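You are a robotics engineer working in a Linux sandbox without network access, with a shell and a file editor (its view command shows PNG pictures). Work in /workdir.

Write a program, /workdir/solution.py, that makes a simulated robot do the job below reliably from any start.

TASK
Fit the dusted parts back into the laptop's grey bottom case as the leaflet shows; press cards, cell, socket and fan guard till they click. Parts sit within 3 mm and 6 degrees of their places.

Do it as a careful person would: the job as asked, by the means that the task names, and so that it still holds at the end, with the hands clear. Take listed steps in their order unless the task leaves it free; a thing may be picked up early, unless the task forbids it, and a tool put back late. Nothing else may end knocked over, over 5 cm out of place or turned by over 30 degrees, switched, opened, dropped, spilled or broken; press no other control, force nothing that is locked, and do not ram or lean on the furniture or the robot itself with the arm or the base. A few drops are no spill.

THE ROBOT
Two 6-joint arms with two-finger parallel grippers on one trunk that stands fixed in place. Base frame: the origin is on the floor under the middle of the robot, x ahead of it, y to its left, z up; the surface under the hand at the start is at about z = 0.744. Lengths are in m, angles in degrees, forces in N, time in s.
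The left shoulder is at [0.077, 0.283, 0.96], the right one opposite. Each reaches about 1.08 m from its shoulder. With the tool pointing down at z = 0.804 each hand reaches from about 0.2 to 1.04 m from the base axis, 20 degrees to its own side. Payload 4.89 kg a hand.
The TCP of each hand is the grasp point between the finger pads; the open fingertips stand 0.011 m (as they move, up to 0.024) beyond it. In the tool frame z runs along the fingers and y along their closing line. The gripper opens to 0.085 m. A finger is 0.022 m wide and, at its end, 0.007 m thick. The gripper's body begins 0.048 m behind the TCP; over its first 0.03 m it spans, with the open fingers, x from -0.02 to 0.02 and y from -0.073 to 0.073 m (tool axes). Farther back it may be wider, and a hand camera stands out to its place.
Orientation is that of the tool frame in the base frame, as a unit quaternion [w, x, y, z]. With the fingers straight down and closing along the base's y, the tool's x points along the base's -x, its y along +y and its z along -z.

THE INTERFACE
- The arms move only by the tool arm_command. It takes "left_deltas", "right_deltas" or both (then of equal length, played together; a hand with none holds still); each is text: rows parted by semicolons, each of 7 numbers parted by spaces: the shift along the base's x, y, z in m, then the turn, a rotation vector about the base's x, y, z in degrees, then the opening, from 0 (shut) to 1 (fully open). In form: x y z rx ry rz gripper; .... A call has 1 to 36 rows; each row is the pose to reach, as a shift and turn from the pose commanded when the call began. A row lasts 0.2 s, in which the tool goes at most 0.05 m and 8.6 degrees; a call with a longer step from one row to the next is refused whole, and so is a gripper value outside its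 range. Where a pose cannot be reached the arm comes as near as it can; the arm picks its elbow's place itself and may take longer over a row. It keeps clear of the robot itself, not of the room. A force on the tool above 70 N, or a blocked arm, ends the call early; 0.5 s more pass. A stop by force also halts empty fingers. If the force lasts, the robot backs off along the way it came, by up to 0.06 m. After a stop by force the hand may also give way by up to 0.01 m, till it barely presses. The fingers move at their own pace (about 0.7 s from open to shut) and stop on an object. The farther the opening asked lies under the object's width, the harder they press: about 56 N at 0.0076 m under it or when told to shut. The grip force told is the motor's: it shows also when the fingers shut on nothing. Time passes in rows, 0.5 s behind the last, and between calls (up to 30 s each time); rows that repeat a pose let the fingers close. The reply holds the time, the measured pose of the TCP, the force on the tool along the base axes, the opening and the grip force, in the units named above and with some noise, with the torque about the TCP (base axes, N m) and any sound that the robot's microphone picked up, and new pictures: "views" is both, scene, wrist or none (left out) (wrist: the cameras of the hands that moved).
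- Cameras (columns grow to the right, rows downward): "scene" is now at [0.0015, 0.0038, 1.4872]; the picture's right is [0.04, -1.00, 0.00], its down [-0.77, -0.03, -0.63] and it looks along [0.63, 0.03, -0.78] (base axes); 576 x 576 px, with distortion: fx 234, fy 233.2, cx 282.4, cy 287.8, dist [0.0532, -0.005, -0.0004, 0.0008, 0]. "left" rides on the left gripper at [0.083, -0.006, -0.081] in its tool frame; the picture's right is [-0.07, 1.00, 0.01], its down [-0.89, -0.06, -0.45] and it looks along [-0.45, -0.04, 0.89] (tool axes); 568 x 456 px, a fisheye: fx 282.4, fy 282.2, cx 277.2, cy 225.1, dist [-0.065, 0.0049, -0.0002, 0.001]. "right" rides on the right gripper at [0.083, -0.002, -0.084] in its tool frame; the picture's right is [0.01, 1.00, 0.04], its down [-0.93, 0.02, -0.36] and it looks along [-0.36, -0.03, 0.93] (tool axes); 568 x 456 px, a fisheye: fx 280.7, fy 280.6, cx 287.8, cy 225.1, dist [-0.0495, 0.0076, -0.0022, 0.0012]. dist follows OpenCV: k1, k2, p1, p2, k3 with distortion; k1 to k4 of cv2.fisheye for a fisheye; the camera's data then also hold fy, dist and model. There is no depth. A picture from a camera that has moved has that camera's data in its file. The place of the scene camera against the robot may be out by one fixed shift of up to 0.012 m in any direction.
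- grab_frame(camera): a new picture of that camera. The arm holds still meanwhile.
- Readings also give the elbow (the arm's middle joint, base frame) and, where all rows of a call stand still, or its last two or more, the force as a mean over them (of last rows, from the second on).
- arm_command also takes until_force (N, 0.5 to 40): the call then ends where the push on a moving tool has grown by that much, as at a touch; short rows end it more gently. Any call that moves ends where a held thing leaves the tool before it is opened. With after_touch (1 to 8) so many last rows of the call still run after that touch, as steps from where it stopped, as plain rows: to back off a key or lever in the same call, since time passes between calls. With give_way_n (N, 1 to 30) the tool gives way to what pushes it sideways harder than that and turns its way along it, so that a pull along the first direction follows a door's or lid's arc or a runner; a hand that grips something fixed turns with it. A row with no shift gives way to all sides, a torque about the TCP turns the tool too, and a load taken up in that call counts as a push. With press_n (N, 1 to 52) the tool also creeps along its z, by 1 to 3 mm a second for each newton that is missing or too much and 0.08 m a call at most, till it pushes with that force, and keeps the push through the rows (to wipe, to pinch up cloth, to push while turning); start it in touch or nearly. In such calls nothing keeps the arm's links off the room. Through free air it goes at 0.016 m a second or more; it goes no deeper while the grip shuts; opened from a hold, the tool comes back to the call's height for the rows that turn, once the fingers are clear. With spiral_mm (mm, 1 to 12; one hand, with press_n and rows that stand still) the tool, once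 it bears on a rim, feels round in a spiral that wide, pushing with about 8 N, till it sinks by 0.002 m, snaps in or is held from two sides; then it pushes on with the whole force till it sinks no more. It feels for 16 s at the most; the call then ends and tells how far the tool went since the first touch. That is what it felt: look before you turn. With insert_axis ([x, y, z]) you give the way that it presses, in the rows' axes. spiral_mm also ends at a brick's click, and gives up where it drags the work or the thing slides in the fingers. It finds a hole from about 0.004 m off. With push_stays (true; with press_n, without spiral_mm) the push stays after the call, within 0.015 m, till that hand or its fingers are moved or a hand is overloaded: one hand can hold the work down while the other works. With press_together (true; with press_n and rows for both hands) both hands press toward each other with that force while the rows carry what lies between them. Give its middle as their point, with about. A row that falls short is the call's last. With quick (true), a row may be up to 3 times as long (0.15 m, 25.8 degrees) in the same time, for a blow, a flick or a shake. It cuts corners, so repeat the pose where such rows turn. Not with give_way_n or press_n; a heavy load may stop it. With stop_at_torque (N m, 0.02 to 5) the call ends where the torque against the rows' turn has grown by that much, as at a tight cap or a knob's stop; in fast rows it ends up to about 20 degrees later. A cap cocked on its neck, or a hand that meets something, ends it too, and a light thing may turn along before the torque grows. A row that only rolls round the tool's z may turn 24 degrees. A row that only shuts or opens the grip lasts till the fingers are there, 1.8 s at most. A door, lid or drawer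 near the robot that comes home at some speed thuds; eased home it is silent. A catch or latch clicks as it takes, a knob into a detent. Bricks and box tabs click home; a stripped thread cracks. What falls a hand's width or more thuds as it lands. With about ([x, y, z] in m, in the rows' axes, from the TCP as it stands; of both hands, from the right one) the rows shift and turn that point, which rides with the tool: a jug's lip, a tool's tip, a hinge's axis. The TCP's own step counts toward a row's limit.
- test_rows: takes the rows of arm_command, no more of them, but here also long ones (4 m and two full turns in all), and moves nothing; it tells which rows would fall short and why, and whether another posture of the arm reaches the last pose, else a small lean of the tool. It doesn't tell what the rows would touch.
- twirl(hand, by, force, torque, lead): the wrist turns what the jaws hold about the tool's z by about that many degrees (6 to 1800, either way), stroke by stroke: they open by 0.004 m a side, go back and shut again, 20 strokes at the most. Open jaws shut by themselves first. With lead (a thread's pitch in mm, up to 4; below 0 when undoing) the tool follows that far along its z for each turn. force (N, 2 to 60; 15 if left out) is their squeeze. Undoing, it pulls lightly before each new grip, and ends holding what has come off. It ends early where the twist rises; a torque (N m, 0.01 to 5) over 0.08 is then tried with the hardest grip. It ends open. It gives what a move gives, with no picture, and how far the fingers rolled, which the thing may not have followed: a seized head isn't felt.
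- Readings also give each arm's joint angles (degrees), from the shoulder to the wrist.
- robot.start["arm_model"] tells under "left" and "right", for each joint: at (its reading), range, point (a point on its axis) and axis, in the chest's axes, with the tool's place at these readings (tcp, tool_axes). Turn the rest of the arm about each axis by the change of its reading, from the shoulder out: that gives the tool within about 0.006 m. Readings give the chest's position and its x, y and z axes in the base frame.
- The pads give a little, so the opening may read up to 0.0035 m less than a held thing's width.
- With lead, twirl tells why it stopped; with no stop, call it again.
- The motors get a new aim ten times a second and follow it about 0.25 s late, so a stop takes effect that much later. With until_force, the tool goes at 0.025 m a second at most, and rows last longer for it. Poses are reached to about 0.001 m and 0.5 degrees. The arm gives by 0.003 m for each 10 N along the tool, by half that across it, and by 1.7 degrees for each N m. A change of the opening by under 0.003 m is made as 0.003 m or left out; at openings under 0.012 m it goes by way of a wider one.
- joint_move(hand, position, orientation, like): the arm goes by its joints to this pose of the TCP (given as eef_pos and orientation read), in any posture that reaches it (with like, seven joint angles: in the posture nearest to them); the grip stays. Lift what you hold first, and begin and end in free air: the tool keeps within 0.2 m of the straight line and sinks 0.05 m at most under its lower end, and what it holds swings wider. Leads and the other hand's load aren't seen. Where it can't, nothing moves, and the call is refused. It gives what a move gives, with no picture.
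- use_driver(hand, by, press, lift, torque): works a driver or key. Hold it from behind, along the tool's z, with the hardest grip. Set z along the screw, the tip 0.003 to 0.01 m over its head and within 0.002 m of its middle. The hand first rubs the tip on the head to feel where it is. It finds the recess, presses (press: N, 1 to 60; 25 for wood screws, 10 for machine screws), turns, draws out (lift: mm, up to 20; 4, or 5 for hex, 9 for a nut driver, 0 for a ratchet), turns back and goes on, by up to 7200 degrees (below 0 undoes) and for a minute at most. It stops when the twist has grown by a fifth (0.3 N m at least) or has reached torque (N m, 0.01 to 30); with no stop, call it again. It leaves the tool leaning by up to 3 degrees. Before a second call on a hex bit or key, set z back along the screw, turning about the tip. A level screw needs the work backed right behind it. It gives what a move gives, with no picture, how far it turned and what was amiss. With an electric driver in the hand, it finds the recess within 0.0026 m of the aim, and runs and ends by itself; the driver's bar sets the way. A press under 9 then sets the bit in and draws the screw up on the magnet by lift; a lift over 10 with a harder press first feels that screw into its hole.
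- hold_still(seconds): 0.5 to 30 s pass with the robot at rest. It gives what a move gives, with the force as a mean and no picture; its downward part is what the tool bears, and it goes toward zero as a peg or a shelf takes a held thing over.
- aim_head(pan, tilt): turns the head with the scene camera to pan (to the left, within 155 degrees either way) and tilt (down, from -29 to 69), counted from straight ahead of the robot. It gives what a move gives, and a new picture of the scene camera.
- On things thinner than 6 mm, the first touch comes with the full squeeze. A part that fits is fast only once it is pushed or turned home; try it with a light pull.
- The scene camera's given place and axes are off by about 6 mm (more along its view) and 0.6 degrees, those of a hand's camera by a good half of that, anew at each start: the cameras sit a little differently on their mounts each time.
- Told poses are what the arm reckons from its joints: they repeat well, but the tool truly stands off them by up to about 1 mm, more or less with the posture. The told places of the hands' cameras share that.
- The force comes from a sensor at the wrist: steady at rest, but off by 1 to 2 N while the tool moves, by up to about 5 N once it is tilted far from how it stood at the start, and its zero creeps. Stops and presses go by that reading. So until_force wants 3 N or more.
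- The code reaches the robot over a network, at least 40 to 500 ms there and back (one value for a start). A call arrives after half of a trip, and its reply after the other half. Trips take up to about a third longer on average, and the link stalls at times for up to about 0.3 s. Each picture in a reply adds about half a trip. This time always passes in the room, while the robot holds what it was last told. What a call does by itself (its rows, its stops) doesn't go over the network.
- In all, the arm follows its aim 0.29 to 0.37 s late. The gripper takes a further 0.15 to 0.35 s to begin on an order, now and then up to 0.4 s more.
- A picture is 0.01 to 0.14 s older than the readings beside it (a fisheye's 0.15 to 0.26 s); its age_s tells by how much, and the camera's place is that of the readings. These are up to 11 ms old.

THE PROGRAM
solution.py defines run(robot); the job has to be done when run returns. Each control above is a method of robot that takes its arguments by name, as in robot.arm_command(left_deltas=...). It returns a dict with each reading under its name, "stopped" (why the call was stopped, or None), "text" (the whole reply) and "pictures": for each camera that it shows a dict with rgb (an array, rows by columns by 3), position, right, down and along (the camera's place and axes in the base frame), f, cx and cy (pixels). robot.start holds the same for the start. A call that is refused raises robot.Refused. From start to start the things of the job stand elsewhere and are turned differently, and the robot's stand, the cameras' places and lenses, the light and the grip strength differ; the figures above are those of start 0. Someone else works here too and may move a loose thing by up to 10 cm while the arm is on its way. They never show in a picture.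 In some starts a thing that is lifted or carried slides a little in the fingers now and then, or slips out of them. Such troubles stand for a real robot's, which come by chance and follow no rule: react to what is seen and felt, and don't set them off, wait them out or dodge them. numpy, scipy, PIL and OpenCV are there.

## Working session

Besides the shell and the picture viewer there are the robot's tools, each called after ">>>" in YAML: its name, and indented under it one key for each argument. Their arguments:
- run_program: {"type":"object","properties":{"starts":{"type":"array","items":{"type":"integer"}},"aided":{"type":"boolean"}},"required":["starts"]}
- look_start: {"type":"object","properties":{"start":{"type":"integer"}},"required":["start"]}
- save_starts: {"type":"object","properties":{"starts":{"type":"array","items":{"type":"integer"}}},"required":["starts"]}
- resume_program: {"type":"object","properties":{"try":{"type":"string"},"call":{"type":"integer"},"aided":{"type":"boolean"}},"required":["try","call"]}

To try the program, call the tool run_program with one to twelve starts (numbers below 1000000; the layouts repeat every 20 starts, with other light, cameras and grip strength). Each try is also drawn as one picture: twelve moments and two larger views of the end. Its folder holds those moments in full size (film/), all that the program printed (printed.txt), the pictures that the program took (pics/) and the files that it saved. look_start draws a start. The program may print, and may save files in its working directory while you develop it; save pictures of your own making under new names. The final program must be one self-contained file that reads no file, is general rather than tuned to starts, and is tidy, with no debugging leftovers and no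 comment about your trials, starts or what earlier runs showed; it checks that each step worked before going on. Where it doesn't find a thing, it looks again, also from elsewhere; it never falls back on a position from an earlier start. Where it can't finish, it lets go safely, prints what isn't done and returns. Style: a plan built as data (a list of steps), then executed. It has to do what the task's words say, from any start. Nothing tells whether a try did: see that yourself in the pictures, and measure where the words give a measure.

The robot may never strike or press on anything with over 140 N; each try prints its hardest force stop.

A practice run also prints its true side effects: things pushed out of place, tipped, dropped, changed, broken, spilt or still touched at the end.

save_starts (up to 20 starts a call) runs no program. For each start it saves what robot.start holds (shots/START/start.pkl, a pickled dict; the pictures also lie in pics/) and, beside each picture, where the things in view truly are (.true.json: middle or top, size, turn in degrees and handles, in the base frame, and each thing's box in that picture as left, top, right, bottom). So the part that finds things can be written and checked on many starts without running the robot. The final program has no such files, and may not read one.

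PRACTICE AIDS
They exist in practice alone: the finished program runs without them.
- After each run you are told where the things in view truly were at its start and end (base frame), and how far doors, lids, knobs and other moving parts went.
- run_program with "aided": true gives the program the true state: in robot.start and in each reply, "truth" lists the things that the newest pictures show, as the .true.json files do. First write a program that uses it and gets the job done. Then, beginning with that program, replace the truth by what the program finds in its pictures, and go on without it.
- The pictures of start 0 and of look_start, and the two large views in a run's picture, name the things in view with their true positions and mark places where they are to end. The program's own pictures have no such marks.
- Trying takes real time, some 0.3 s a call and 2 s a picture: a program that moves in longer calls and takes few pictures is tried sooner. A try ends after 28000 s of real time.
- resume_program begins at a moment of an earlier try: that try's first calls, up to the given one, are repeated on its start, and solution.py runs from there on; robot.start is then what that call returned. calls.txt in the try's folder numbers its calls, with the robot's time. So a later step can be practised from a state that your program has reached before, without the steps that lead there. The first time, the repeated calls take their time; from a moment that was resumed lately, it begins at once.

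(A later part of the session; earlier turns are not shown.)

```bash
cd /workdir/src; cat p4*.py p5*.py p6*.py
```

```text
# ------------------------------------------------------------------------------------------ vision

def tone(rgb):
    """Log brightness and two log colour ratios; shadows change only the first."""
    mix = np.float32([[1 / 3, 1, -0.5], [1 / 3, -1, -0.5], [1 / 3, 0, 1]])
    return np.log(np.float32(rgb) + 15) @ mix


def sample(image, pixels):
    pixels = np.float32(pixels)
    return cv2.remap(image, pixels[..., 0], pixels[..., 1], cv2.INTER_LINEAR, borderMode=cv2.BORDER_REPLICATE)


class Lens:
    """What has been learnt about a camera: how it really sits, and its colour cast."""

    def __init__(self):
        self.mount = np.eye(4)
        self.gain = np.ones(3, np.float32)


class Picture:
    """hand is the pose of the tool that carries the camera; riders are the (shape, pose on the tool) in front of it."""

    def __init__(self, data, lens, hand=None, riders=()):
        self.rgb, self.lens, self.hand, self.riders = np.asarray(data["rgb"]), lens, hand, list(riders)
        self.fisheye = data.get("model") == "fisheye"
        self.focal = np.array([data["f"], data.get("fy", data["f"])])
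        self.middle = np.array([data["cx"], data["cy"]])
        self.dist = np.array(data.get("dist", np.zeros(5)), float)
        self.told = np.eye(4)
        self.told[:3, :3] = Rotation.from_matrix(np.array([data["right"], data["down"], data["along"]]).T).as_matrix()
        self.told[:3, 3] = np.array(data["position"]) * 1000

    @property
    def pose(self):
        return self.told @ self.lens.mount

    @property
    def eye(self):
        return self.pose[:3, 3]

    def in_tool_frame(self):
        other = copy.copy(self)
        other.told, other.hand = inv(self.hand) @ self.told, np.eye(4)
        return other

    def project(self, points):
        local, k = apply(inv(self.pose), points), self.dist
        if self.fisheye:
            out = np.hypot(local[..., 0], local[..., 1]) + 1e-9
            angle = np.arctan2(out, local[..., 2])
            flat = local[..., :2] * (angle * np.polyval([*k[::-1], 1], angle ** 2) / out)[..., None]
        else:
            flat = np.clip(local[..., :2] / np.maximum(local[..., 2:], 1), -2, 2)
            flat = flat * np.polyval([k[4], k[1], k[0], 1], norm(flat) ** 2)[..., None]
        return flat * self.focal + self.middle

    def inside(self, pixels):
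        size = np.array(self.rgb.shape[1::-1])
        framed = np.all((pixels > 4) & (pixels < size - 5), -1)
        return framed & (norm(pixels - self.middle) < 0.47 * size[0]) if self.fisheye else framed

    def shows(self, points, covers=()):
        """Which points are in the picture, and not behind the fingers or the other (shape, pose) covers."""
        shown = self.inside(self.project(points))
        for shape, pose in [*((shape, self.hand @ pose) for shape, pose in self.riders), *covers]:
            eye, local = apply(inv(pose), self.eye), apply(inv(pose), points)
            near = shown & (norm(np.cross(unit(local - eye), eye)) < shape.extent)
            if near.any():
                shown[near] = shape.cast(eye, local[near])[0] > norm(local[near] - eye)
        return shown

    def smoothed(self, blur):
        return cv2.GaussianBlur(np.float32(self.rgb), (0, 0), blur) * self.lens.gain

    @cached_property
    def image(self):
        return self.smoothed(0.6)

    def tones(self, points):
        return tone(sample(self.image, self.project(points)[None])[0])

    def flattened(self, places):
        """The picture as it falls on a grid of places, and which of them show."""
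        coarse = places[2::4, 2::4]
        shown = np.uint8(self.shows(coarse.reshape(-1, 3))).reshape(coarse.shape[:2])
        shrink = norm(places[0, 1] - places[0, 0]) * self.focal[0] / (self.eye[2] - places[0, 0, 2])
        image = sample(self.smoothed(max(0.3, 0.3 * shrink)), self.project(places))
        return image, cv2.resize(shown, places.shape[1::-1]) > 0


def level_grid(pose, size, pitch):
    x, y = (np.arange(-side / 2, side / 2, pitch) for side in np.broadcast_to(size, 2))
    return apply(pose, np.dstack(np.broadcast_arrays(x, y[:, None], 0)))


def likeness(tones, colour, shade=0.25):
    """From 0 to 1: how well tones go with the colours of these numbers, allowing for shade and gloss."""
    wanted = tone(RGB)[colour]
    hue, seen = wanted[..., 1:], tones[..., 1:]
    fullness = np.clip(np.sum(seen * hue, -1) / (np.sum(hue * hue, -1) + 1e-6), 0.6, 1.4)
    hue_error = norm(seen - fullness[..., None] * hue) / (0.14 + 0.1 * norm(hue))
    light_error = np.maximum(abs(tones[..., 0] - wanted[..., 0]) - shade, 0) / 0.4
    return np.exp(-0.5 * (hue_error ** 2 + light_error ** 2))


class Overview:
    """A view from straight above, stitched from pictures, in which to search for shapes."""

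    def __init__(self, pictures, pose, size, pitch):
        self.pictures, self.pose, self.pitch = pictures, pose, pitch
        self.places = level_grid(pose, size, pitch)
        total, weights = 0, 1e-30
        for picture in pictures:
            image, shown = picture.flattened(self.places)
            weight = (shown * unit(picture.eye - self.places)[..., 2] ** 40)[..., None]
            total, weights = total + weight * image, weights + weight
        shown = cv2.erode(np.uint8(weights > 1e-25), np.ones((3, 3)))
        self.image = np.float32(total / weights)
        tones = tone(self.image)
        self.colours = [None] + [np.float32(likeness(tones, colour) * shown) for colour in range(1, len(NAMES))]
        slopes = cv2.Scharr(tones, -1, 1, 0, scale=1 / 16) + 1j * cv2.Scharr(tones, -1, 0, 1, scale=1 / 16)
        grain = shown * np.sum(slopes ** 2, 2) / (np.sum(abs(slopes) ** 2, 2) + 0.15 ** 2)
        self.edges = []
        for heading in np.arange(12) * np.pi / 12:
            match = np.float32(np.maximum(-(grain * np.exp(-2j * heading)).real, 0) ** 2)
            self.edges.append((match + 2 * cv2.dilate(match, np.ones((3, 3)))) / 3)

    def search(self, shape, count=4):
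        """The likeliest level poses of the shape, as (score, pose), the best first. Bare tray round it counts in favour."""
        points, colours = shape.patches
        rim, ways = shape.edge_points[shape.outline], shape.edge_ways[shape.outline]
        margin, span = int(norm(shape.surround).max() / self.pitch) + 2, shape.radius / self.pitch
        stride = 1 if span < 14 else 2
        rows, columns = self.places.shape[:2]
        colour_maps = {colour: np.pad(self.colours[colour], margin) for colour in (*set(colours), BARE_TRAY)}
        edge_maps = [np.pad(edges, margin) for edges in self.edges]

        def summed(layers, places):
            total = np.zeros(self.places[::stride, ::stride].shape[:2], np.float32)
            for layer, (x, y, _) in zip(layers, np.round(places / self.pitch).astype(int) + margin):
                total += layer[y:y + rows:stride, x:x + columns:stride]
            return total / len(places)

        def share(colour, places):
            return summed(itertools.repeat(colour_maps[colour]), places)

        found = []
        for yaw in np.linspace(0, 360, 4 * max(6, round(span / 2 + 1)), endpoint=False):
            headings = np.round((np.degrees(np.arctan2(ways[:, 1], ways[:, 0])) + yaw) / 15).astype(int) % 12
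            turn = frame(yaw=yaw)
            score = np.sqrt(summed([edge_maps[heading] for heading in headings], apply(turn, rim)))
            score *= 0.8 + 0.2 * share(BARE_TRAY, apply(turn, shape.surround))
            for colour in set(colours):
                score *= (share(colour, apply(turn, points[colours == colour])) + 0.02) ** float(np.mean(colours == colour) / 2)
            for _ in range(count):
                _, best, _, (column, row) = cv2.minMaxLoc(score)
                found.append((best, self.places[row * stride, column * stride], yaw))
                cv2.circle(score, (column, row), int(span / stride / 2) + 1, 0, -1)
        chosen = []
        for score, place, yaw in sorted(found, key=lambda entry: -entry[0]):
            if all(norm(place - other) > shape.radius / 2 or abs(wrap((yaw - turn) * shape.folds)) > 50 * shape.folds
                   for _, other, turn in chosen) and len(chosen) < count:
                chosen.append((score, place, yaw))
        face = np.median(points[:, 2])
        return [(score, raised(frame(*place, yaw + yaw_of(self.pose)), -face)) for score, place, yaw in chosen]


def edge_candidates(picture, shape, pose, reach, covers):
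    """Looks across each visible edge sample for the picture's three best edges within reach (pixels).

    Gives their distances and strengths, and how each distance answers to a nudge of the pose.
    """
    among = np.flatnonzero(picture.shows(apply(pose, shape.edge_points), covers))
    if len(among):
        among, across, change = shape.edges_seen(apply(inv(pose), picture.eye), among)
    if not len(among):
        return np.zeros((0, 3)), np.zeros((0, 3)), np.zeros((0, 6)), among
    points = shape.edge_points[among]
    pixels = picture.project(apply(pose, points))
    flow = np.stack([picture.project(apply(pose, points + 0.1 * axis)) - pixels for axis in np.eye(3)], -1) * 10
    along = unit(np.einsum("nij,nj->ni", flow, shape.edge_ways[among]))
    normal = along[:, ::-1] * (1, -1)
    normal *= np.sign(np.einsum("ni,nij,nj->n", normal, flow, across))[:, None]
    shift = np.einsum("ni,nij->nj", normal, flow)

    steps = np.arange(-np.ceil(reach) - 1, np.ceil(reach) + 1.1, 0.5)
    line = pixels[:, None] + steps[:, None] * normal[:, None]
    profile = sum(sample(picture.image, line + side * along[:, None]) for side in (-1.3, 0, 1.3)) / 3
    slope = profile[:, 2:] - profile[:, :-2]
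    signed = np.einsum("nsc,nc->ns", slope, unit(np.nan_to_num(change)))
    response = np.where((norm(change) > 55)[:, None], signed, norm(slope))
    before, here, after = response[:, :-2], response[:, 1:-1], response[:, 2:]
    peak = np.where((here > before) & (here >= after) & (here > 0), here, 0)
    place = steps[2:-2] + 0.25 * (after - before) / np.maximum(2 * here - before - after, 1e-6)
    best = np.argsort(-peak, 1)[:, :3]
    peak, place = np.take_along_axis(peak, best, 1), np.take_along_axis(place, best, 1)
    faint = 5 + 0.05 * profile.mean((1, 2))[:, None]
    strength = peak ** 2 / (peak ** 2 + faint ** 2) * np.sqrt(peak / (peak[:, :1] + 1e-6))
    return np.where(peak > 0, place, 0), strength, np.c_[shift, np.radians(np.cross(points, shift))], among


def fit(shape, pose, pictures, doubt, reach=6.0, covers=(), expected=None):
    """Fits the shape's edges to the pictures. doubt is how far off the expected pose may be, per axis.

    Gives the pose, the share of the visible edge samples that lie on an edge, and their number.
    """
    expected = pose if expected is None else expected
    stiffness = 1 / np.square(np.array(doubt, float))
    for reach in (reach, (reach + 3) / 2.5, 2.5):
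        found = [edge_candidates(picture, shape, pose, reach, covers)[:3] for picture in pictures]
        place, strength, answer = (np.vstack(column) for column in zip(*found))
        if len(place) < 8:
            return pose, 0.0, len(place)
        change, strain = np.zeros(6), offset(expected, pose)
        for spread in np.geomspace(reach / 2, max(reach / 6, 0.55), 8):
            belief = strength * np.exp(-0.5 * ((place - (answer @ change)[:, None]) / spread) ** 2)
            belief /= (belief.sum(1, keepdims=True) + 0.4) * spread ** 2 * max(1, len(place) / 60)
            change = np.linalg.solve((answer.T * belief.sum(1)) @ answer + np.diag(stiffness),
                                     answer.T @ (belief * place).sum(1) - stiffness * strain)
        pose = pose @ nudge(change)
    agreement = strength * np.exp(-0.5 * ((place - (answer @ change)[:, None]) / 0.7) ** 2)
    return pose, float(agreement.max(1).mean()), len(place)


def best_fit(fits):
    return max(fits, key=lambda result: result[1])


def colour_match(shape, pose, pictures):
    """From 0 to 1: how well the pictures show all of the shape's colours at this pose."""
    points, colours = apply(pose, shape.patches[0]), shape.patches[1]
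    matches = []
    for picture in pictures:
        tones = picture.tones(points)
        tones[:, 0] -= np.clip(np.median((tones - tone(RGB)[colours])[:, 0]), -0.6, 0.3)
        matches.append(likeness(tones, colours))
    kinds, counts = np.unique(colours, return_counts=True)
    best = [np.mean(np.array(matches)[:, colours == kind], 1).max() for kind in kinds]
    return float(np.exp(np.average(np.log(np.maximum(best, 0.02)), weights=counts + counts.mean())))


def measure(shape, rough, pictures, steep=False):
    """The pose of a part that the first picture shows about here, however high and aslant it lies."""
    ray = rough[:3, 3] - pictures[0].eye
    slants = ring(17, 6) + ring(34, 8) if steep else [(0, 0)] + ring(8, 4) * int(shape.radius > 33)
    heights = (-6, 0, 6) if shape.radius < 100 else (-4, 4, 12, 20)
    starts = [frame(*ray * height / ray[2]) @ rough @ frame(0, 0, 0, 0, *slant) for height in heights for slant in slants]
    fits = sorted((fit(shape, start, pictures, (5, 5, 5, 6, 6, 8), 6 + shape.radius / 20) for start in starts),
                  key=lambda result: -result[1])
    free = best_fit(fit(shape, pose, pictures, (5, 5, 5, 6, 6, 8), 4) for pose, _, _ in fits[:3])
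    level = fit(shape, levelled(free[0]), pictures, (5, 5, 5, 0.2, 0.2, 8), 4)
    return level if level[1] > free[1] - 0.025 else free


def calibrate(pictures, spot, size=300, pitch=0.5):
    """Finds how a camera really sits on its hand: rays from two pictures to the same speck must meet."""
    lens, specks, pairs = pictures[0].lens, [], []
    places = level_grid(frame(*spot), size, pitch)
    sift = cv2.SIFT_create(900, contrastThreshold=0.012, enable_precise_upscale=True)
    for picture in pictures:
        image, shown = picture.flattened(places)
        keys, looks = sift.detectAndCompute(np.uint8(np.sqrt(np.clip(image.mean(2), 0, 255) * 255)), np.uint8(shown))
        specks.append((places[0, 0] + pitch * np.reshape([(*key.pt, 0) for key in keys], (-1, 3)), looks))
    for (i, (first, first_looks)), (j, (second, second_looks)) in itertools.combinations(enumerate(specks), 2):
        if min(len(first), len(second)) > 10 and norm(pictures[i].eye - pictures[j].eye) > 25:
            matches = [(best.distance, best.queryIdx, best.trainIdx)
                       for best, rival in cv2.BFMatcher().knnMatch(first_looks, second_looks, k=2)
                       if best.distance < 0.7 * rival.distance]
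            pairs += [(i, j, *first[a], *second[b]) for _, a, b in sorted(matches) if norm(first[a] - second[b]) < 25][:80]
    if len(pairs) < 100:
        return False
    pairs = np.array(pairs)
    told = np.array([picture.told for picture in pictures])[pairs[:, :2].astype(int)]
    poses = told @ lens.mount
    rays = unit(np.einsum("nkij,nki->nkj", poses[..., :3, :3], pairs[:, 2:].reshape(-1, 2, 3) - poses[..., :3, 3]))

    def gaps(mount):
        poses = told @ nudge(mount)
        ways = np.einsum("nkij,nkj->nki", poses[..., :3, :3], rays)
        return np.sum(unit(np.cross(ways[:, 0], ways[:, 1])) * (poses[:, 0, :3, 3] - poses[:, 1, :3, 3]), 1)

    rough = least_squares(gaps, np.zeros(6), loss="soft_l1", f_scale=0.3)
    result = least_squares(gaps, rough.x, loss="cauchy", f_scale=0.15)
    lens.mount = nudge(result.x)
    return np.median(abs(result.fun)) < 0.6


# -------------------------------------------------------------------------------------------- arms

HAND_LENGTH = 242.3
WRIST_OFFSET = 99.7
Posture = namedtuple("Posture", "spare_length heading roll wrist_height")


class Trouble(Exception):
    """Something didn't go as it should."""


def twist_and_swing(pose):
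    """Splits a tool orientation into a turn about the vertical and the lean that is left."""
    turn = Rotation.from_matrix(pose[:3, :3] @ DOWN[:3, :3])
    twist = np.degrees(2 * np.arctan2(*turn.as_quat()[2:]))
    return wrap(twist), (Rotation.from_euler("z", -twist, degrees=True) * turn).as_rotvec(degrees=True)


class Arm:
    def __init__(self, robot, side):
        self.robot, self.side, self.lens = robot, side, Lens()
        self.floor = None       # the height of the case's floor, as this arm reckons it
        self.clicked = False
        self.note(robot.start)
        self.opening = min(self.width, WIDE)
        self.camera = apply(inv(self.pose), self.picture().eye)
        model = robot.start["arm_model"][side]
        joints, across = np.array(model["point"]) * 1000, np.array(model["axis"][1])
        self.base = joints[0] + np.array(robot.start["chest position"]) * 1000
        self.length = norm(np.cross(np.diff(joints[2:5], axis=0), across)).sum()
        self.sidestep = (joints[6] - joints[0]) @ across

    def note(self, reply):
        self.reply = reply
        self.pose = np.eye(4)
        self.pose[:3, :3] = Rotation.from_quat(np.roll(reply[self.side + "_orientation"], -1)).as_matrix()
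        self.pose[:3, 3] = np.array(reply[self.side + "_eef_pos"]) * 1000
        self.width = reply[self.side + "_gripper_width"] * 1000
        self.force = np.array(reply[self.side + "_wrist_force"])
        self.holding = reply[self.side + "_finger_force"] > 8 and self.width > 1
        self.clicked |= any(sound in str(reply.get("heard")) for sound in ("snap", "click"))

    def posture(self, pose):
        wrist = pose[:3, 3] - HAND_LENGTH * pose[:3, 2] - self.base
        heading = np.arctan2(wrist[1], wrist[0]) - np.arcsin(np.clip(self.sidestep / norm(wrist[:2]), -1, 1))
        across = np.array([-np.sin(heading), np.cos(heading), 0])
        back = unit(np.cross(across, pose[:3, 2]))
        wrist += WRIST_OFFSET * back - (wrist @ across) * across
        roll = np.arctan2(*(back @ pose[:3, 1::-1]))
        return Posture(self.length - norm(wrist), np.degrees(heading), np.degrees(roll), self.base[2] + wrist[2])

    def reaches(self, pose, spare=7):
        posture = self.posture(pose)
        return spare < posture.spare_length < 550 and abs(posture.roll) < 171

    def way(self, start, end):
        """The start as place, twist and swing, and their change up to the end, turning the way the wrist can go."""
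        ends = []
        for pose in (start, end):
            (twist, swing), posture = twist_and_swing(pose), self.posture(pose)
            joints = posture.heading + posture.roll
            ends.append(np.r_[pose[:3, 3], joints + wrap(twist - joints), swing])
        return ends[0], ends[1] - ends[0]

    def path(self, start, end, stride):
        first, change = self.way(start, end)
        count = int(max(norm(change[:3]) / stride, np.hypot(change[3], 1.2 * norm(change[4:])) / 7.6)) + 1
        steps = np.linspace(first, first + change, count + 1)[1:]
        return [frame(*step[:4]) @ nudge([0, 0, 0, *step[4:]]) @ DOWN for step in steps]

    def move(self, *targets, opening=None, stride=45, rest=0, **options):
        """Goes through the poses and rests so many rows. Gives why it was stopped, or None.

        The rows count from the measured pose, so each move makes up for the error that the last one left.
        """
        self.opening = self.opening if opening is None else float(np.clip(opening, 0, WIDE))
        origin = self.pose
        stops = [origin, *(targets or [origin])]
        poses = [pose for leg in zip(stops, stops[1:]) for pose in self.path(*leg, stride)] + stops[-1:] * rest
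        while poses:
            rows = []
            while poses and len(rows) < 36 and (not rows or norm(rows[-1][3:6]) < 150):
                goal = poses.pop(0)
                turn = Rotation.from_matrix(goal[:3, :3] @ origin[:3, :3].T).as_rotvec(degrees=True)
                rows.append(np.r_[(goal - origin)[:3, 3] / 1000, turn, self.opening / WIDE])
            text = "; ".join(" ".join(f"{value:.6f}" for value in row) for row in rows)
            try:
                self.note(self.robot.arm_command(**{self.side + "_deltas": text}, **options))
            except self.robot.Refused as refusal:
                raise Trouble(refusal) from refusal
            if self.reply["stopped"]:
                return self.reply["stopped"]
            origin = goal
        return None

    def picture(self):
        data = self.robot.grab_frame(camera=self.side)["pictures"][self.side]
        return Picture(data, self.lens, self.pose, [(gripper_shape(self.width), np.eye(4))])

    def viewpoints(self, spot, height, twist, lean, slant):
        """Poses with the camera this high over a spot, and how far each strays from what is asked."""
        ahead = height * np.tan(np.radians(slant))
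        bearing = np.degrees(np.arctan2(*(spot - self.base)[1::-1]))
        for back, turn in itertools.product(range(0, 45, 4), (0, 20, -20, 60, -60, 100, -100, 140, -140)):
            pose = (frame(*spot, bearing, -back) @ frame(yaw=twist + turn - bearing)
                    @ frame(-ahead, 0, height, pitch=-lean) @ DOWN @ frame(*-self.camera))
            yield raised(pose, max(0, spot[2] + 55 - pose[2, 3])), back + abs(turn) / 5

    def hull(self, opening):
        """The outermost points of the hand, in the tool frame."""
        return np.vstack([corners((0, 0, fingertip(opening)), FINGER_WIDTH, opening + 14),
                          corners((0, 0, -48), 40, 146), corners((0, 0, -78), 75, 75),
                          corners((0, 0, -HAND_LENGTH), 110, 110), corners(self.camera + (0, 0, 10), 50, 50)])

    def park(self):
        rest = frame(*self.base + (390, np.sign(self.base[1]) * 130, 40), np.clip(twist_and_swing(self.pose)[0], -100, 100))
        self.move(raised(self.pose, 15), rest @ DOWN)


# -------------------------------------------------------------------------------------------- plan

@dataclass(frozen=True)
class Step:
    part: Part
    host: Shape
    seat: tuple             # where the part's origin belongs on the host
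    slack: float = 3.2      # if it stands higher than this, it has come down on a pin or a bracket

    @property
    def in_case(self):
        return (PLAN[0].in_case if self.host is MAINBOARD else np.eye(4)) @ frame(*self.seat)

    def sits(self, pose, seat, leeway=1.0):
        """Whether the part at this pose is down in the seat."""
        off, hull = offset(seat, pose), self.part.hull
        high = (apply(inv(seat) @ pose, hull) - hull)[:, 2].max()
        return max(norm(off[:2]) / 2.2, abs(off[5]) * (self.part.folds < 8) / 4.5, high / self.slack) < leeway


PLAN = [
    Step(MAINBOARD, CASE, (12, 50, 2.1)),
    Step(PROCESSOR, MAINBOARD, (-55, 22, 3.6), slack=2.6),
    Step(FAN, CASE, (-124, 52, 0.5)),
    Step(GUARD, CASE, (-124, 52, 6.5)),
    Step(PIPE, MAINBOARD, (-101.4, 23, -1)),
    Step(MEMORY, MAINBOARD, (22, 32, 3.6)),
    Step(MEMORY, MAINBOARD, (22, -24, 3.6)),
    Step(CELL, MAINBOARD, (79, 37, 3.2)),
    Step(FLASH, MAINBOARD, (79, -24, 3.6)),
    Step(WIRELESS, MAINBOARD, (-72, -32, 3.6)),
    Step(SOCKET, CASE, (141, 93, 0)),
    Step(PORTS, CASE, (137, 36, 2.1)),
    Step(DISK, CASE, (105, -50, 0)),
    Step(BATTERY, CASE, (-54, -49, 0)),
    Step(SPEAKER, CASE, (-112, -97, 0.6)),
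    Step(SPEAKER, CASE, (112, -99, 0.6)),
]
```

```bash
cd /workdir/dev; cat rec.py drop.py x.py lg.py res.sh mv.sh sc.py; ls
```

```text
import pickle, time, sys
np.set_printoptions(precision=2, suppress=True, linewidth=200)
_picture = Arm.picture
_count = [0]
def _rec_picture(self):
    p = _picture(self)
    p.n = _count[0]; _count[0] += 1
    with open('pics.pkl', 'ab') as f:
        pickle.dump(dict(png=cv2.imencode('.png', p.rgb)[1], told=p.told, focal=p.focal, middle=p.middle, dist=p.dist, side=self.side, tool=self.pose, width=self.width,
                         mount=self.lens.mount, gain=self.lens.gain), f)
    return p
Arm.picture = _rec_picture
def LOG(*a):
    with open('log.txt', 'a') as f: print(*a, file=f)
def _f(v): return ' '.join('%.2f'%x for x in np.ravel(v))
_move = Arm.move
_calls=[0]
def _rec_move(self, *targets, **kw):
    want = targets[-1] if targets else self.pose
    r = _move(self, *targets, **kw)
    extra = {k: v for k, v in self.reply.items() if not k.startswith(('left', 'right', 'chest', 'head', 'stopped')) and k not in ('text', 'pictures', 'truth', 'time_s', 'stopped')}
    if len(targets) < 2 or r:
        e = Rotation.from_matrix(self.pose[:3,:3] @ want[:3,:3].T).as_rotvec(degrees=True)
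        LOG('   mv t%.0f' % self.reply['time_s'], self.side[0], {k: (round(v,1) if isinstance(v,float) else v) for k, v in kw.items() if k not in ('rest', 'stride')}, 'z %.1f' % self.pose[2,3], 'err', _f((self.pose - want)[:3, 3]), '|', _f(e), 'F', np.round(self.force,1), 'w %.1f' % self.width,
            'g %.0f' % self.reply[self.side + '_finger_force'], ('STOP' if 'as was asked' in r else r) if r else '', extra or '')
    if kw.get('press_n') or kw.get('spiral_mm') or r:
        with open('texts.txt', 'a') as f: print(kw, [l for l in self.reply['text'].split('\n') if not l.startswith(('left_', 'right_', 'chest', 'head'))], file=f)
    return r
Arm.move = _rec_move
_fit = fit
_depth = [0]
def fit(shape, pose, pictures, doubt, *a, **kw):
    r = _fit(shape, pose, pictures, doubt, *a, **kw)
    who = sys._getframe(1).f_code.co_name
    if not _depth[0] and not who.startswith('<'):
        LOG('  fit', who, shape.name, 'pics', [p.n for p in pictures], 'moved', _f(offset(pose, r[0])), 'score %.2f n %d' % r[1:3])
        with open('fits.pkl', 'ab') as f: pickle.dump((who, shape.name, [(p.n, inv(p.pose) @ r[0]) for p in pictures], r[1]), f)
    return r
_measure = measure
def measure(shape, rough, pictures, *a, **kw):
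    _depth[0] += 1
    r = _measure(shape, rough, pictures, *a, **kw)
    _depth[0] -= 1
    LOG('  measure', shape.name, 'pics', [p.n for p in pictures], 'at', np.round(r[0][:3,3],1), 'yaw %.1f tilt %.1f' % (yaw_of(r[0]), tilt_of(r[0])), 'e %.2f c %.2f' % (r[1], colour_match(shape, r[0], pictures)))
    with open('fits.pkl', 'ab') as f: pickle.dump(('measure', shape.name, [(p.n, inv(p.pose) @ r[0]) for p in pictures], r[1]), f)
    return r
def _wrap(name, show):
    inner = getattr(Job, name)
    def outer(self, *a, **kw):
        try: r = inner(self, *a, **kw)
        except Trouble as t:
            LOG(' TROUBLE', name, t); raise
        s = show(self, a, r)
        if s: LOG(' ' + name.upper(), s)
        return r
    setattr(Job, name, outer)
def _hold(j, r):
    at = (inv(frame(*r.grip.at, r.grip.across - 90)) @ r.carrying)[0, 3] - (inv(frame(*r.grip.at, r.grip.across - 90)) @ r.grip.tool(r.lean))[0, 3]
    return '%s w%d lean %d slide %.0f' % (r.arm.side[0], r.grip.width, r.lean, at) + (' stand%.1f' % r.stand) * int(r.stand > 0.5) + ' camlow' * int(apply(r.goal @ r.carrying, r.arm.camera)[2] - j.case[2, 3] < 90) + ' RELAY' * int(norm((apply(j.case, STOPOVER) - r.goal[:3, 3])[:2]) < 5)
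_wrap('choose', lambda j, a, r: _hold(j, r))
_wrap('find_case', lambda j, a, r: 'floor %.2f mount %s' % (j.arm.floor, _f(offset(np.eye(4), j.arm.lens.mount))))
_wrap('find', lambda j, a, r: r and '%s at %s tilt %.0f' % (r.part.name, np.round((inv(j.case) @ r.pose)[:3, 3]), tilt_of(r.pose)))
_wrap('attempt', lambda j, a, r: None)
class _Counter:
    def __init__(s, robot): s.robot, s.start, s.n = robot, robot.start, 0
    def __getattr__(s, k):
        f = getattr(s.robot, k)
        if k == 'Refused': return f
        def g(**kw):
            s.n += 1
            return f(**kw)
        return g
def _pic_state(p): return dict(rgb=p.rgb, told=p.told, focal=p.focal, middle=p.middle, dist=p.dist, fisheye=p.fisheye, hand=p.hand, n=p.n)
def save_state(job, name):
    pickle.dump(dict(case=job.case, done=[PLAN.index(s) for s in job.done], arm=job.arms.index(job.arm),
                     arms=[{k: v for k, v in a.__dict__.items() if k not in ('robot', 'lens', 'reply')} for a in job.arms], lens=[a.lens.__dict__ for a in job.arms],
                     views={job.arms.index(a): [_pic_state(p) for p in v] for a, v in job.views.items()}), open('state_%s.pkl' % name, 'wb'))
    LOG(' STATE', name, 'call', job.robot.n)
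def load_state(robot, path):
    d = pickle.load(open(path, 'rb')); job = Job.__new__(Job); job.robot = robot; job.arms = []
    for a, l in zip(d['arms'], d['lens']):
        A = Arm.__new__(Arm); A.__dict__.update(a); A.robot = robot; A.lens = Lens(); A.lens.__dict__.update(l); A.reply = robot.start; job.arms.append(A)
    job.case, job.arm = d['case'], job.arms[d['arm']]
    shapes = {s.name: s for s in globals().values() if isinstance(s, Shape)}
    job.done = [PLAN[k] for k in d.get('done',[])]; job.views = {}; job.snags = []; job.last_seen = None
    for k, v in d['views'].items():
        job.views[job.arms[k]] = []
        for r in v:
            p = Picture.__new__(Picture); p.__dict__.update(r); p.lens = job.arms[k].lens; p.riders = [(gripper_shape(85), np.eye(4))]; job.views[job.arms[k]].append(p)
    return job
_carry_out = Job.carry_out
def _carry_out_saving(self, step):
    try: _carry_out(self, step); ok = True
    except Trouble: ok = False
    LOG(' FIT_PART %s %s t=%.0f' % (step.part.name, ok, self.arm.reply['time_s']))
    if isinstance(self.robot, _Counter): save_state(self, str(PLAN.index(step)))
    if not ok: raise Trouble('failed')
Job.carry_out = _carry_out_saving
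_prepare = Job.prepare
def _prepare_saving(self):
    _prepare(self)
    if isinstance(self.robot, _Counter): save_state(self, 'p')
Job.prepare = _prepare_saving
_run = run
def run(robot): _run(_Counter(robot))
# lets go of each part once in mid-carry; carries on after failures
_travel=Job.travel;_dropped=set();_rng=[None]
DROP=globals().get('DROP',range(16))
def _drop_travel(self,target,hull,**kw):
    k=_cur[0]
    if self.arm.holding and kw.get('stride')==30 and k not in _dropped and k in DROP:
        _dropped.add(k);arm=self.arm
        route=arm.path(self.aloft(arm.pose,hull),self.aloft(target,hull),27);n=_rng[0].integers(1,len(route)+1)
        arm.move(self.aloft(arm.pose,hull),*route[:n],stride=30)
        arm.move(frame(*unit((route[-1]-route[0])[:3,3])*30)@arm.pose,stride=10,opening=arm.width+8)
        raise Trouble('DROPPED')
    return _travel(self,target,hull,**kw)
Job.travel=_drop_travel;_cur=[None]
def run(robot):
    _rng[0]=np.random.default_rng(int(robot.start['pictures']['left']['rgb'].sum()))
    job=Job(_Counter(robot));job.prepare();bad=0
    import builtins
    globals()['print']=lambda *a,**k: builtins.print(*a,**k) if k else None
    for k,step in enumerate(PLAN):
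        _cur[0]=k
        try: job.carry_out(step)
        except Trouble:
            builtins.print('FAILED',step.part.name);bad+=1
            if k==0 or bad>2: break
    job.arm.park()
import dataclasses
def run(robot):
    job=load_state(_Counter(robot),'/workdir/runs/025_start10/state_6.pkl');job.robot.n=363;step=PLAN[7];rng=np.random.default_rng(0)
    def relay(lean,inset,bite):
        s=job.find(step);g=Grip((0,0,3),0,20,bite,inset=inset);T=g.tool(lean)@frame(yaw=180)
        s.pose=frame(*s.pose[:3,3],yaw_of(job.case)+90*(job.arm.side=='left')-90*(job.arm.side!='left')+0)
        best=min(((job.awkwardness(job.arm,s.pose@frame(yaw=y)@g.tool(lean)@frame(yaw=f),20),y,f) for y in range(0,360,30) for f in(0,180)))
        T=frame(yaw=best[1])@g.tool(lean)@frame(yaw=best[2]);goal=frame(*apply(job.case,STOPOVER+rng.uniform(-15,15,3)*(1,1,0)),yaw_of(s.pose))
        h=Hold(job.arm,g,lean,T,T,goal,4,0);job.choose=lambda *a:h
        try: job.transfer(step,s);r='ok'
        except Trouble as t: r='MISS';job.set_down();job.let_go()
        del job.choose;job.snags=[];return r
    relay(0,.12,4.3)
    for c in ((0,.12,4.3),(24,.12,4.3),(32,.12,4.3),(24,.04,4.3)):
        print(c,[relay(*c) for _ in range(5)])
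    for n in range(6):
        s=job.find(step)
        if s is None: print('lost');break
        print(s.part.name,end='; ');s.part=copy.copy(s.part);s.part.roll=114
        try: job.transfer(step,s)
        except Trouble as t: print(t);job.set_down();job.let_go()
import sys,re,glob,numpy as np
# lg.py RUN [part ...|bad] : one compact line per part
for d in sorted(glob.glob('/workdir/runs/%s*'%sys.argv[1])):
  txt=open(d+'/log.txt').read()
  print('==',d.split('/')[-1],len(re.findall('FIT_PART .* True',txt)),'fitted',(re.findall(r'mv t(\d+)',txt) or ['?'])[-1],'s')
  for b in txt.split(' STATE'):
    m=re.search(r'FIT_PART (.*) (True|False)',b);name=m.group(1) if m else 'x'
    if len(sys.argv)>2 and not any(a in name or (a=='bad' and (b.count('TROUBLE attempt')>b.count('DROPPED') or 'False' in b or 'RELAY' in b or 'force on the' in b or b.count('measure')>25 and 0)) for a in sys.argv[2:]): continue
    o=[];best=None;state='find_case'
    for l in b.split('\n')[1:]:
        if l.startswith('  measure'):
            e,c=map(float,re.search(r' e (\S+) c (\S+)',l).groups());n=re.search(r'\[(\d+),',l).group(1)
            if best and best[0]==n: best[1].append(e*c**.5);o.pop()
            else: best=(n,[e*c**.5])
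            o.append('see#%s '%n+'/'.join('%d'%(100*v) for v in sorted(best[1])[::-1][:2]))
            continue
        best=None
        if l.startswith('  fit'):
            w=l.split()[1];v=np.array(re.search(r'moved (.*) score',l).group(1).split(),float);sc=float(re.search(r'score (\S+)',l).group(1));n=re.search(r'\[(\d+)',l).group(1)
            big=abs(v[:3]).max()>.9 or abs(v[3:]).max()>2.5
            if w=='check' or big or sc<.45: o.append('%s#%s'%(w[:4],n)+'(%.1f %.1f %.1f%s)'%(*v[:3],' r%.0f,%.0f,%.0f'%tuple(v[3:]) if abs(v[3:]).max()>2 else '')+('s%d'%(sc*100) if sc<.6 else ''))
            state=w
        elif 'CHOOSE' in l: o.append(re.sub(r' (lean|slide|cant) -?0\b| flip \d+','',l[8:]))
        elif l.startswith(' FIND ') and ('bad' in sys.argv or 'TROUBLE' in b): o.append('@'+re.sub(r' +',' ',l[6:]).replace(name+' at ','').replace(' tilt 0','').replace('.',''))
        elif ' mv ' in l:
            e=np.array(re.search(r'err (.*) \|',l).group(1).split(),float);F=np.array(re.search(r'F \[(.*?)\]',l).group(1).split(),float)
            if "'until_force': 4" in l:
                if state=='seat': o.append('v%.1f'%(e[2]-3))
                elif 'STOP' in l and state=='pick': o.append('b%.1f'%e[2])
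            elif "'until_force': 3" in l and state=='find_case': o.append('touch%.1f'%(e[2]-4))
            elif 'until_force' in l and 'STOP' in l: o.append('GUARD%.1f'%e[2])
            if 'heard' in l: o.append(re.search(r"heard': '(.*?)'",l).group(1)+'@%.0f/%.0f'%(F[2],np.hypot(*F[:2])))
            if 'stopped' in l: o.append('!'+l[l.index('):')+2:][:28])
        elif 'TROUBLE attempt' in l or 'TROUBLE find' in l: o.append('**'+l[9:58].replace('attempt ','')+'**')
        elif 'FIND_CASE' in l: o.append(l[11:23])
        elif 'FIT_PART' in l: o.append(l.split()[-1]+(' FAILED' if 'False' in l else ''))
    if o: print(name[:7],':',re.sub(r'(see#\S+ \S+ )((?:see#\S+ \S+ ){2,})(see#)',lambda m:m[1]+'..%d more.. '%m[2].count('#')+m[3],' '.join(o)).replace('stopped in row','').replace('! the held thing left the too ','').replace("something is in the fingers' way",'blocked'))
#!/bin/bash
# res.sh RUN STATE FROM TO : builds a solution that resumes; prints the call number
d=$(ls -d /workdir/runs/$1*); n=$(grep "STATE $2 " $d/log.txt | awk '{print $4}'); echo $(basename $d) call $n
cat > x.py <<F
def run(robot):
    job=load_state(_Counter(robot),'$d/state_$2.pkl');job.robot.n=$n
    for step in PLAN[$3:$4]: job.carry_out(step)
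F
./mk.sh rec.py x.py
#!/bin/bash
# mv.sh RUN FROMPATTERN : terse move log
cat /workdir/runs/$1*/log.txt | sed -n "/$2/,\$p" | sed -e "s/{'stops so far.*//" -e 's/ | .* F / F/' -e 's/   mv t[0-9]* [lr] //' -e "s/{}//" -e "s/'//g" -e 's/until_force/uf/' -e 's/opening/o/' -e 's/  */ /g' | cut -c1-120
import glob,re,collections,sys,numpy as np
# sc.py FROMRUN : per part, lowest accepted scores and highest others (elsewhere than the accepted one)
T=collections.defaultdict(list);F=collections.defaultdict(list)
for f in sorted(glob.glob('/workdir/runs/*/log.txt')):
    run=f.split('/')[-2]
    if int(run[:3])<int(sys.argv[1]): continue
    G=collections.defaultdict(list);last=None;ok=set()
    for l in open(f):
        m=re.match(r'  measure (.*) pics \[(\d+),.* at \[(.*?)\].* e (\S+) c (\S+)',l)
        if m: last=m.group(2);G[last].append((round(float(m.group(4))*float(m.group(5))**.5,2),m.group(1),np.array(m.group(3).split(),float)))
        if 'CHOOSE' in l or l.startswith(' FIND '): ok.add(last)
    for n,g in G.items():
        g.sort(key=lambda a:-a[0]);tag=run[1:3]+'_'+run[9:]+'#'+n
        if n in ok: T[g[0][1]].append((g[0][0],tag))
        for a in g:
            if n not in ok or np.linalg.norm(a[2]-g[0][2])>25: F[a[1]].append((a[0],tag))
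for k in T:
    print(k,'| true',' '.join('%d:%s'%(100*a,b) for a,b in sorted(T[k])[:3]),'| other',' '.join('%d:%s'%(100*a,b) for a,b in sorted(F[k])[::-1][:4]))
ba.py
base0.py
c11.pkl
c11b.pkl
c4.py
cal4.pkl
cal7.pkl
cat.sh
drop.py
dry.py
ed.py
ex1.py
ex2.py
ex3.py
ex4.py
ex5.py
ex6.py
ex7.py
ex8.py
ex9.py
full.py
lg.py
lib.py
m1.py
m11.pkl
m2.py
m3.py
map7.pkl
mk.sh
mv.py
mv.sh
ov.py
reach.py
rec.py
res.sh
sc.py
sfm.py
sfm2.py
sfm2b.py
sfm3.py
show.py
src_v1
t1.py
t10.py
t11.py
t12.py
t13.py
t14.py
t15.py
t16.py
t17.py
t18.py
t19.py
t2.py
t20.py
t21.py
t22.py
t23.py
t3.py
t4.py
t5.py
t6.py
t7.py
t8.py
t9.py
vt.py
x.py
z.py
```

```bash
cd /workdir/dev; cat t22.py; echo ------; cat t23.py; echo -----; cat show.py; echo ----; cat vt.py; echo; python sc.py 22
```

```text
from ov import *
# rank of each true part among the first survey's candidates
for d in sorted(glob.glob('/workdir/runs/02[2345]*')):
    run=d.split('/')[-1];k=int(run.split('start')[1]);case,o=bench(run);c0,things=layout(k%20);out=[]
    for part in (CELL,SOCKET,SPEAKER):
        T=[t[1] for t in things if t[0] is part]
        if not T: continue
        f=[(s,p) for s,p in o.search(part,20) if abs((inv(case)@p)[0,3])>170 or abs((inv(case)@p)[1,3])>120];hit=[any(norm((p-t)[:2,3])<9 for t in T) for s,p in f]
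        out.append('%s %s vs %s'%(part.name[:3],[int(100*s) for (s,p),h in zip(f,hit) if h][:len(T)],['%d@%d,%d'%(100*s,*(inv(case)@p)[:2,3]) for (s,p),h in zip(f,hit) if not h][:1+(part is SOCKET)]))
    print(run[1:3],k,*out)
------
from lib import *
import collections
V=collections.defaultdict(list)
for d in sorted(glob.glob('/workdir/runs/025*')):
    run=d.split('/')[-1];P=load_run(run)
    for who,name,v,sc in load_fits(run):
        if who=='measure' and sc>.58 and name in('mainboard','battery','heat pipe','disk'):
            pics=[P[k] for k,T in v];pose=pics[0].pose@v[0][1];V[name].append(round(min(p.shows(apply(pose,SHAPES[name].patches[0])).mean() for p in pics).item(),2))
for k,v in V.items():print(k,sorted(v))
-----
from lib import *
# show.py RUN who:part[:k] ...
d=glob.glob('/workdir/runs/%s*'%sys.argv[1])[0];P=load_run(sys.argv[1]);F=[]
with open(d+'/fits.pkl','rb') as f:
    while True:
        try:F.append(pickle.load(f))
        except Exception:break
shapes=SHAPES
ims=[];N=int(os.environ.get('N',380));pad=float(os.environ.get('PAD',1.6))
for a in sys.argv[2:]:
    n,*w=a.split(':');n=int(n);p=P[n]
    c=[(f[3],f[1],T) for f in F for k,T in f[2] if k==n and (not w or w[0] in f[0] or w[0] in f[1])]
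    if w and w[0]=='raw' or not c: ims.append(cv2.resize(gam(p.rgb),(N,N*456//568)));continue
    _,name,T=max(c,key=lambda e:e[0]-shapes[e[1]].radius/100)
    im=overlay(p,shapes[name],p.pose@T,N,pad if shapes[name].radius<80 else 1.05,draw=len(w)<2);cv2.putText(im,a,(4,14),0,.5,(255,255,0));ims.append(im)
save('a',grid(ims,int(os.environ.get('C',4))))
----
import numpy as np, cv2, json, glob, os
def load(path):
    path=path[:-4] if path.endswith('.png') else path
    c=json.load(open(path+'.json')); c['rgb']=cv2.imread(path+'.png')[:,:,::-1].copy()
    for k in('position','right','down','along','dist'): c[k]=np.array(c[k],float)
    return c
def project(c,P):
    P=np.asarray(P,float); R=np.array([c['right'],c['down'],c['along']])
    q=(P-c['position'])@R.T
    k=c['dist']
    if c['model']=='fisheye':
        r=np.hypot(q[...,0],q[...,1])+1e-12; th=np.arctan2(r,q[...,2]); t2=th*th
        s=th*(1+t2*(k[0]+t2*(k[1]+t2*(k[2]+t2*k[3]))))/r
        x,y=q[...,0]*s,q[...,1]*s
    else:
        x,y=q[...,0]/q[...,2],q[...,1]/q[...,2]; r2=x*x+y*y; s=1+r2*(k[0]+r2*(k[1]+r2*k[4]))
        x,y=x*s+2*k[2]*x*y+k[3]*(r2+2*x*x), y*s+k[2]*(r2+2*y*y)+2*k[3]*x*y
    return np.stack([c['f']*x+c['cx'],c['fy']*y+c['cy']],-1)
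def ray(c,uv):
    K=np.array([[c['f'],0,c['cx']],[0,c['fy'],c['cy']],[0,0,1]])
    uv=np.array(uv,float).reshape(-1,1,2)
    n=(cv2.fisheye.undistortPoints(uv,K,c['dist']) if c['model']=='fisheye' else cv2.undistortPoints(uv,K,c['dist']))[:,0]
    d=np.c_[n,np.ones(len(n))]@np.array([c['right'],c['down'],c['along']])
    return d/np.linalg.norm(d,axis=1,keepdims=True)
def onz(c,uv,z):
    d=ray(c,uv); return c['position']+d*((z-c['position'][2])/d[:,2:3])
def tri(cs,uvs):
    A=np.zeros((3,3));b=np.zeros(3)
    for c,uv in zip(cs,uvs):
        d=ray(c,uv)[0];M=np.eye(3)-np.outer(d,d);A+=M;b+=M@c['position']
    return np.linalg.solve(A,b)
def plane(c,o,u,v,w,h,res,interp=cv2.INTER_CUBIC):
    "o centre; u right; v down"
    nw,nh=int(round(w/res)),int(round(h/res))
    a=(np.arange(nw)-(nw-1)/2)*res;b=(np.arange(nh)-(nh-1)/2)*res
    P=np.array(o)+a[None,:,None]*np.array(u)+b[:,None,None]*np.array(v)
    uv=project(c,P).astype(np.float32)
    return cv2.remap(c['rgb'],uv[...,0],uv[...,1],interp)
def top(c,x,y,z,yaw,w,h,res):
    a=np.radians(yaw)
    return plane(c,[x,y,z],[np.cos(a),np.sin(a),0],[np.sin(a),-np.cos(a),0],w,h,res)
def save(name,im):
    os.makedirs('/workdir/v',exist_ok=True)
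    im=np.clip(im,0,255).astype(np.uint8)
    cv2.imwrite('/workdir/v/'+name+'.png',im[:,:,::-1] if im.ndim==3 else im)
def grid(ims,n):
    h=max(i.shape[0] for i in ims);w=max(i.shape[1] for i in ims)
    out=np.zeros((h*((len(ims)+n-1)//n),w*n,3),np.uint8)
    for k,i in enumerate(ims):
        if i.ndim==2:i=np.dstack([i]*3)
        out[k//n*h:k//n*h+i.shape[0],k%n*w:k%n*w+i.shape[1]]=np.clip(i,0,255)
    return out
def gam(im,g=0.7): return (255*(im/255.)**g).astype(np.uint8)

mainboard | true 56:23_8#30 56:25_13#34 57:23_3#30 | other 18:25_16#34 17:25_16#30 16:25_10#34 15:25_16#34
processor | true 57:25_7#46 59:25_13#42 60:25_13#46 | other 
fan | true 65:25_13#72 68:23_3#46 68:23_6#46 | other 32:23_1#46 30:22_1#46 28:23_1#46 28:25_16#72
fan guard | true 48:23_2#90 48:23_6#83 49:23_2#70 | other 54:25_2#80 54:25_2#80 51:23_6#63 51:23_6#63
heat pipe | true 54:22_1#84 54:25_2#106 56:25_14#94 | other 56:25_7#84 56:25_7#84 51:25_7#102 50:25_7#98
memory card | true 54:25_14#110 65:23_8#72 65:23_9#96 | other 72:25_7#114 72:25_10#98 70:23_9#86 70:23_9#86
cell | true 49:26_10#121 53:23_3#122 53:23_3#141 | other 59:22_5#106 55:24_2#50 53:26_10#12 51:24_2#50
flash card | true 64:25_2#170 66:25_2#166 68:22_5#119 | other 33:25_16#153 33:25_13#154 28:25_7#149 28:25_7#149
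wireless card | true 66:25_10#140 67:24_9#74 67:25_7#161 | other 18:24_2#58 14:24_2#58
socket | true 60:22_5#135 63:25_7#177 71:24_1#102 | other 80:25_16#185 80:25_16#185 80:25_16#173 79:25_16#173
port board | true 62:22_5#147 68:23_1#126 68:25_14#189 | other 22:25_10#162 20:25_10#162 18:25_14#189 15:25_16#219
disk | true 70:22_5#155 75:23_1#134 77:23_9#142 | other 34:25_13#206 33:25_7#201 33:25_10#174 30:25_16#231
battery | true 63:22_5#163 71:25_2#226 72:23_9#150 | other 39:25_7#209 39:25_10#182 36:25_2#230 34:25_14#209
speaker | true 65:25_13#234 66:22_5#171 66:23_1#158 | other 78:25_16#251 74:25_13#230 69:23_8#182 67:23_1#150
speaker, upside down | true 66:25_10#200 | other 65:25_7#239 65:25_13#234 62:25_2#242 60:25_2#273
socket, on its front | true 88:25_13#182 | other 45:25_14#174 36:25_16#211 36:25_16#211 35:25_16#211
speaker, on its side | true 64:25_16#255 68:25_2#242 72:25_7#239 | other 79:25_2#246 77:25_13#246 75:25_13#246 74:25_2#246
cell, upside down | true 52:26_10#125 | other 53:26_10#60 53:26_10#16 48:26_10#125 47:26_10#8
```

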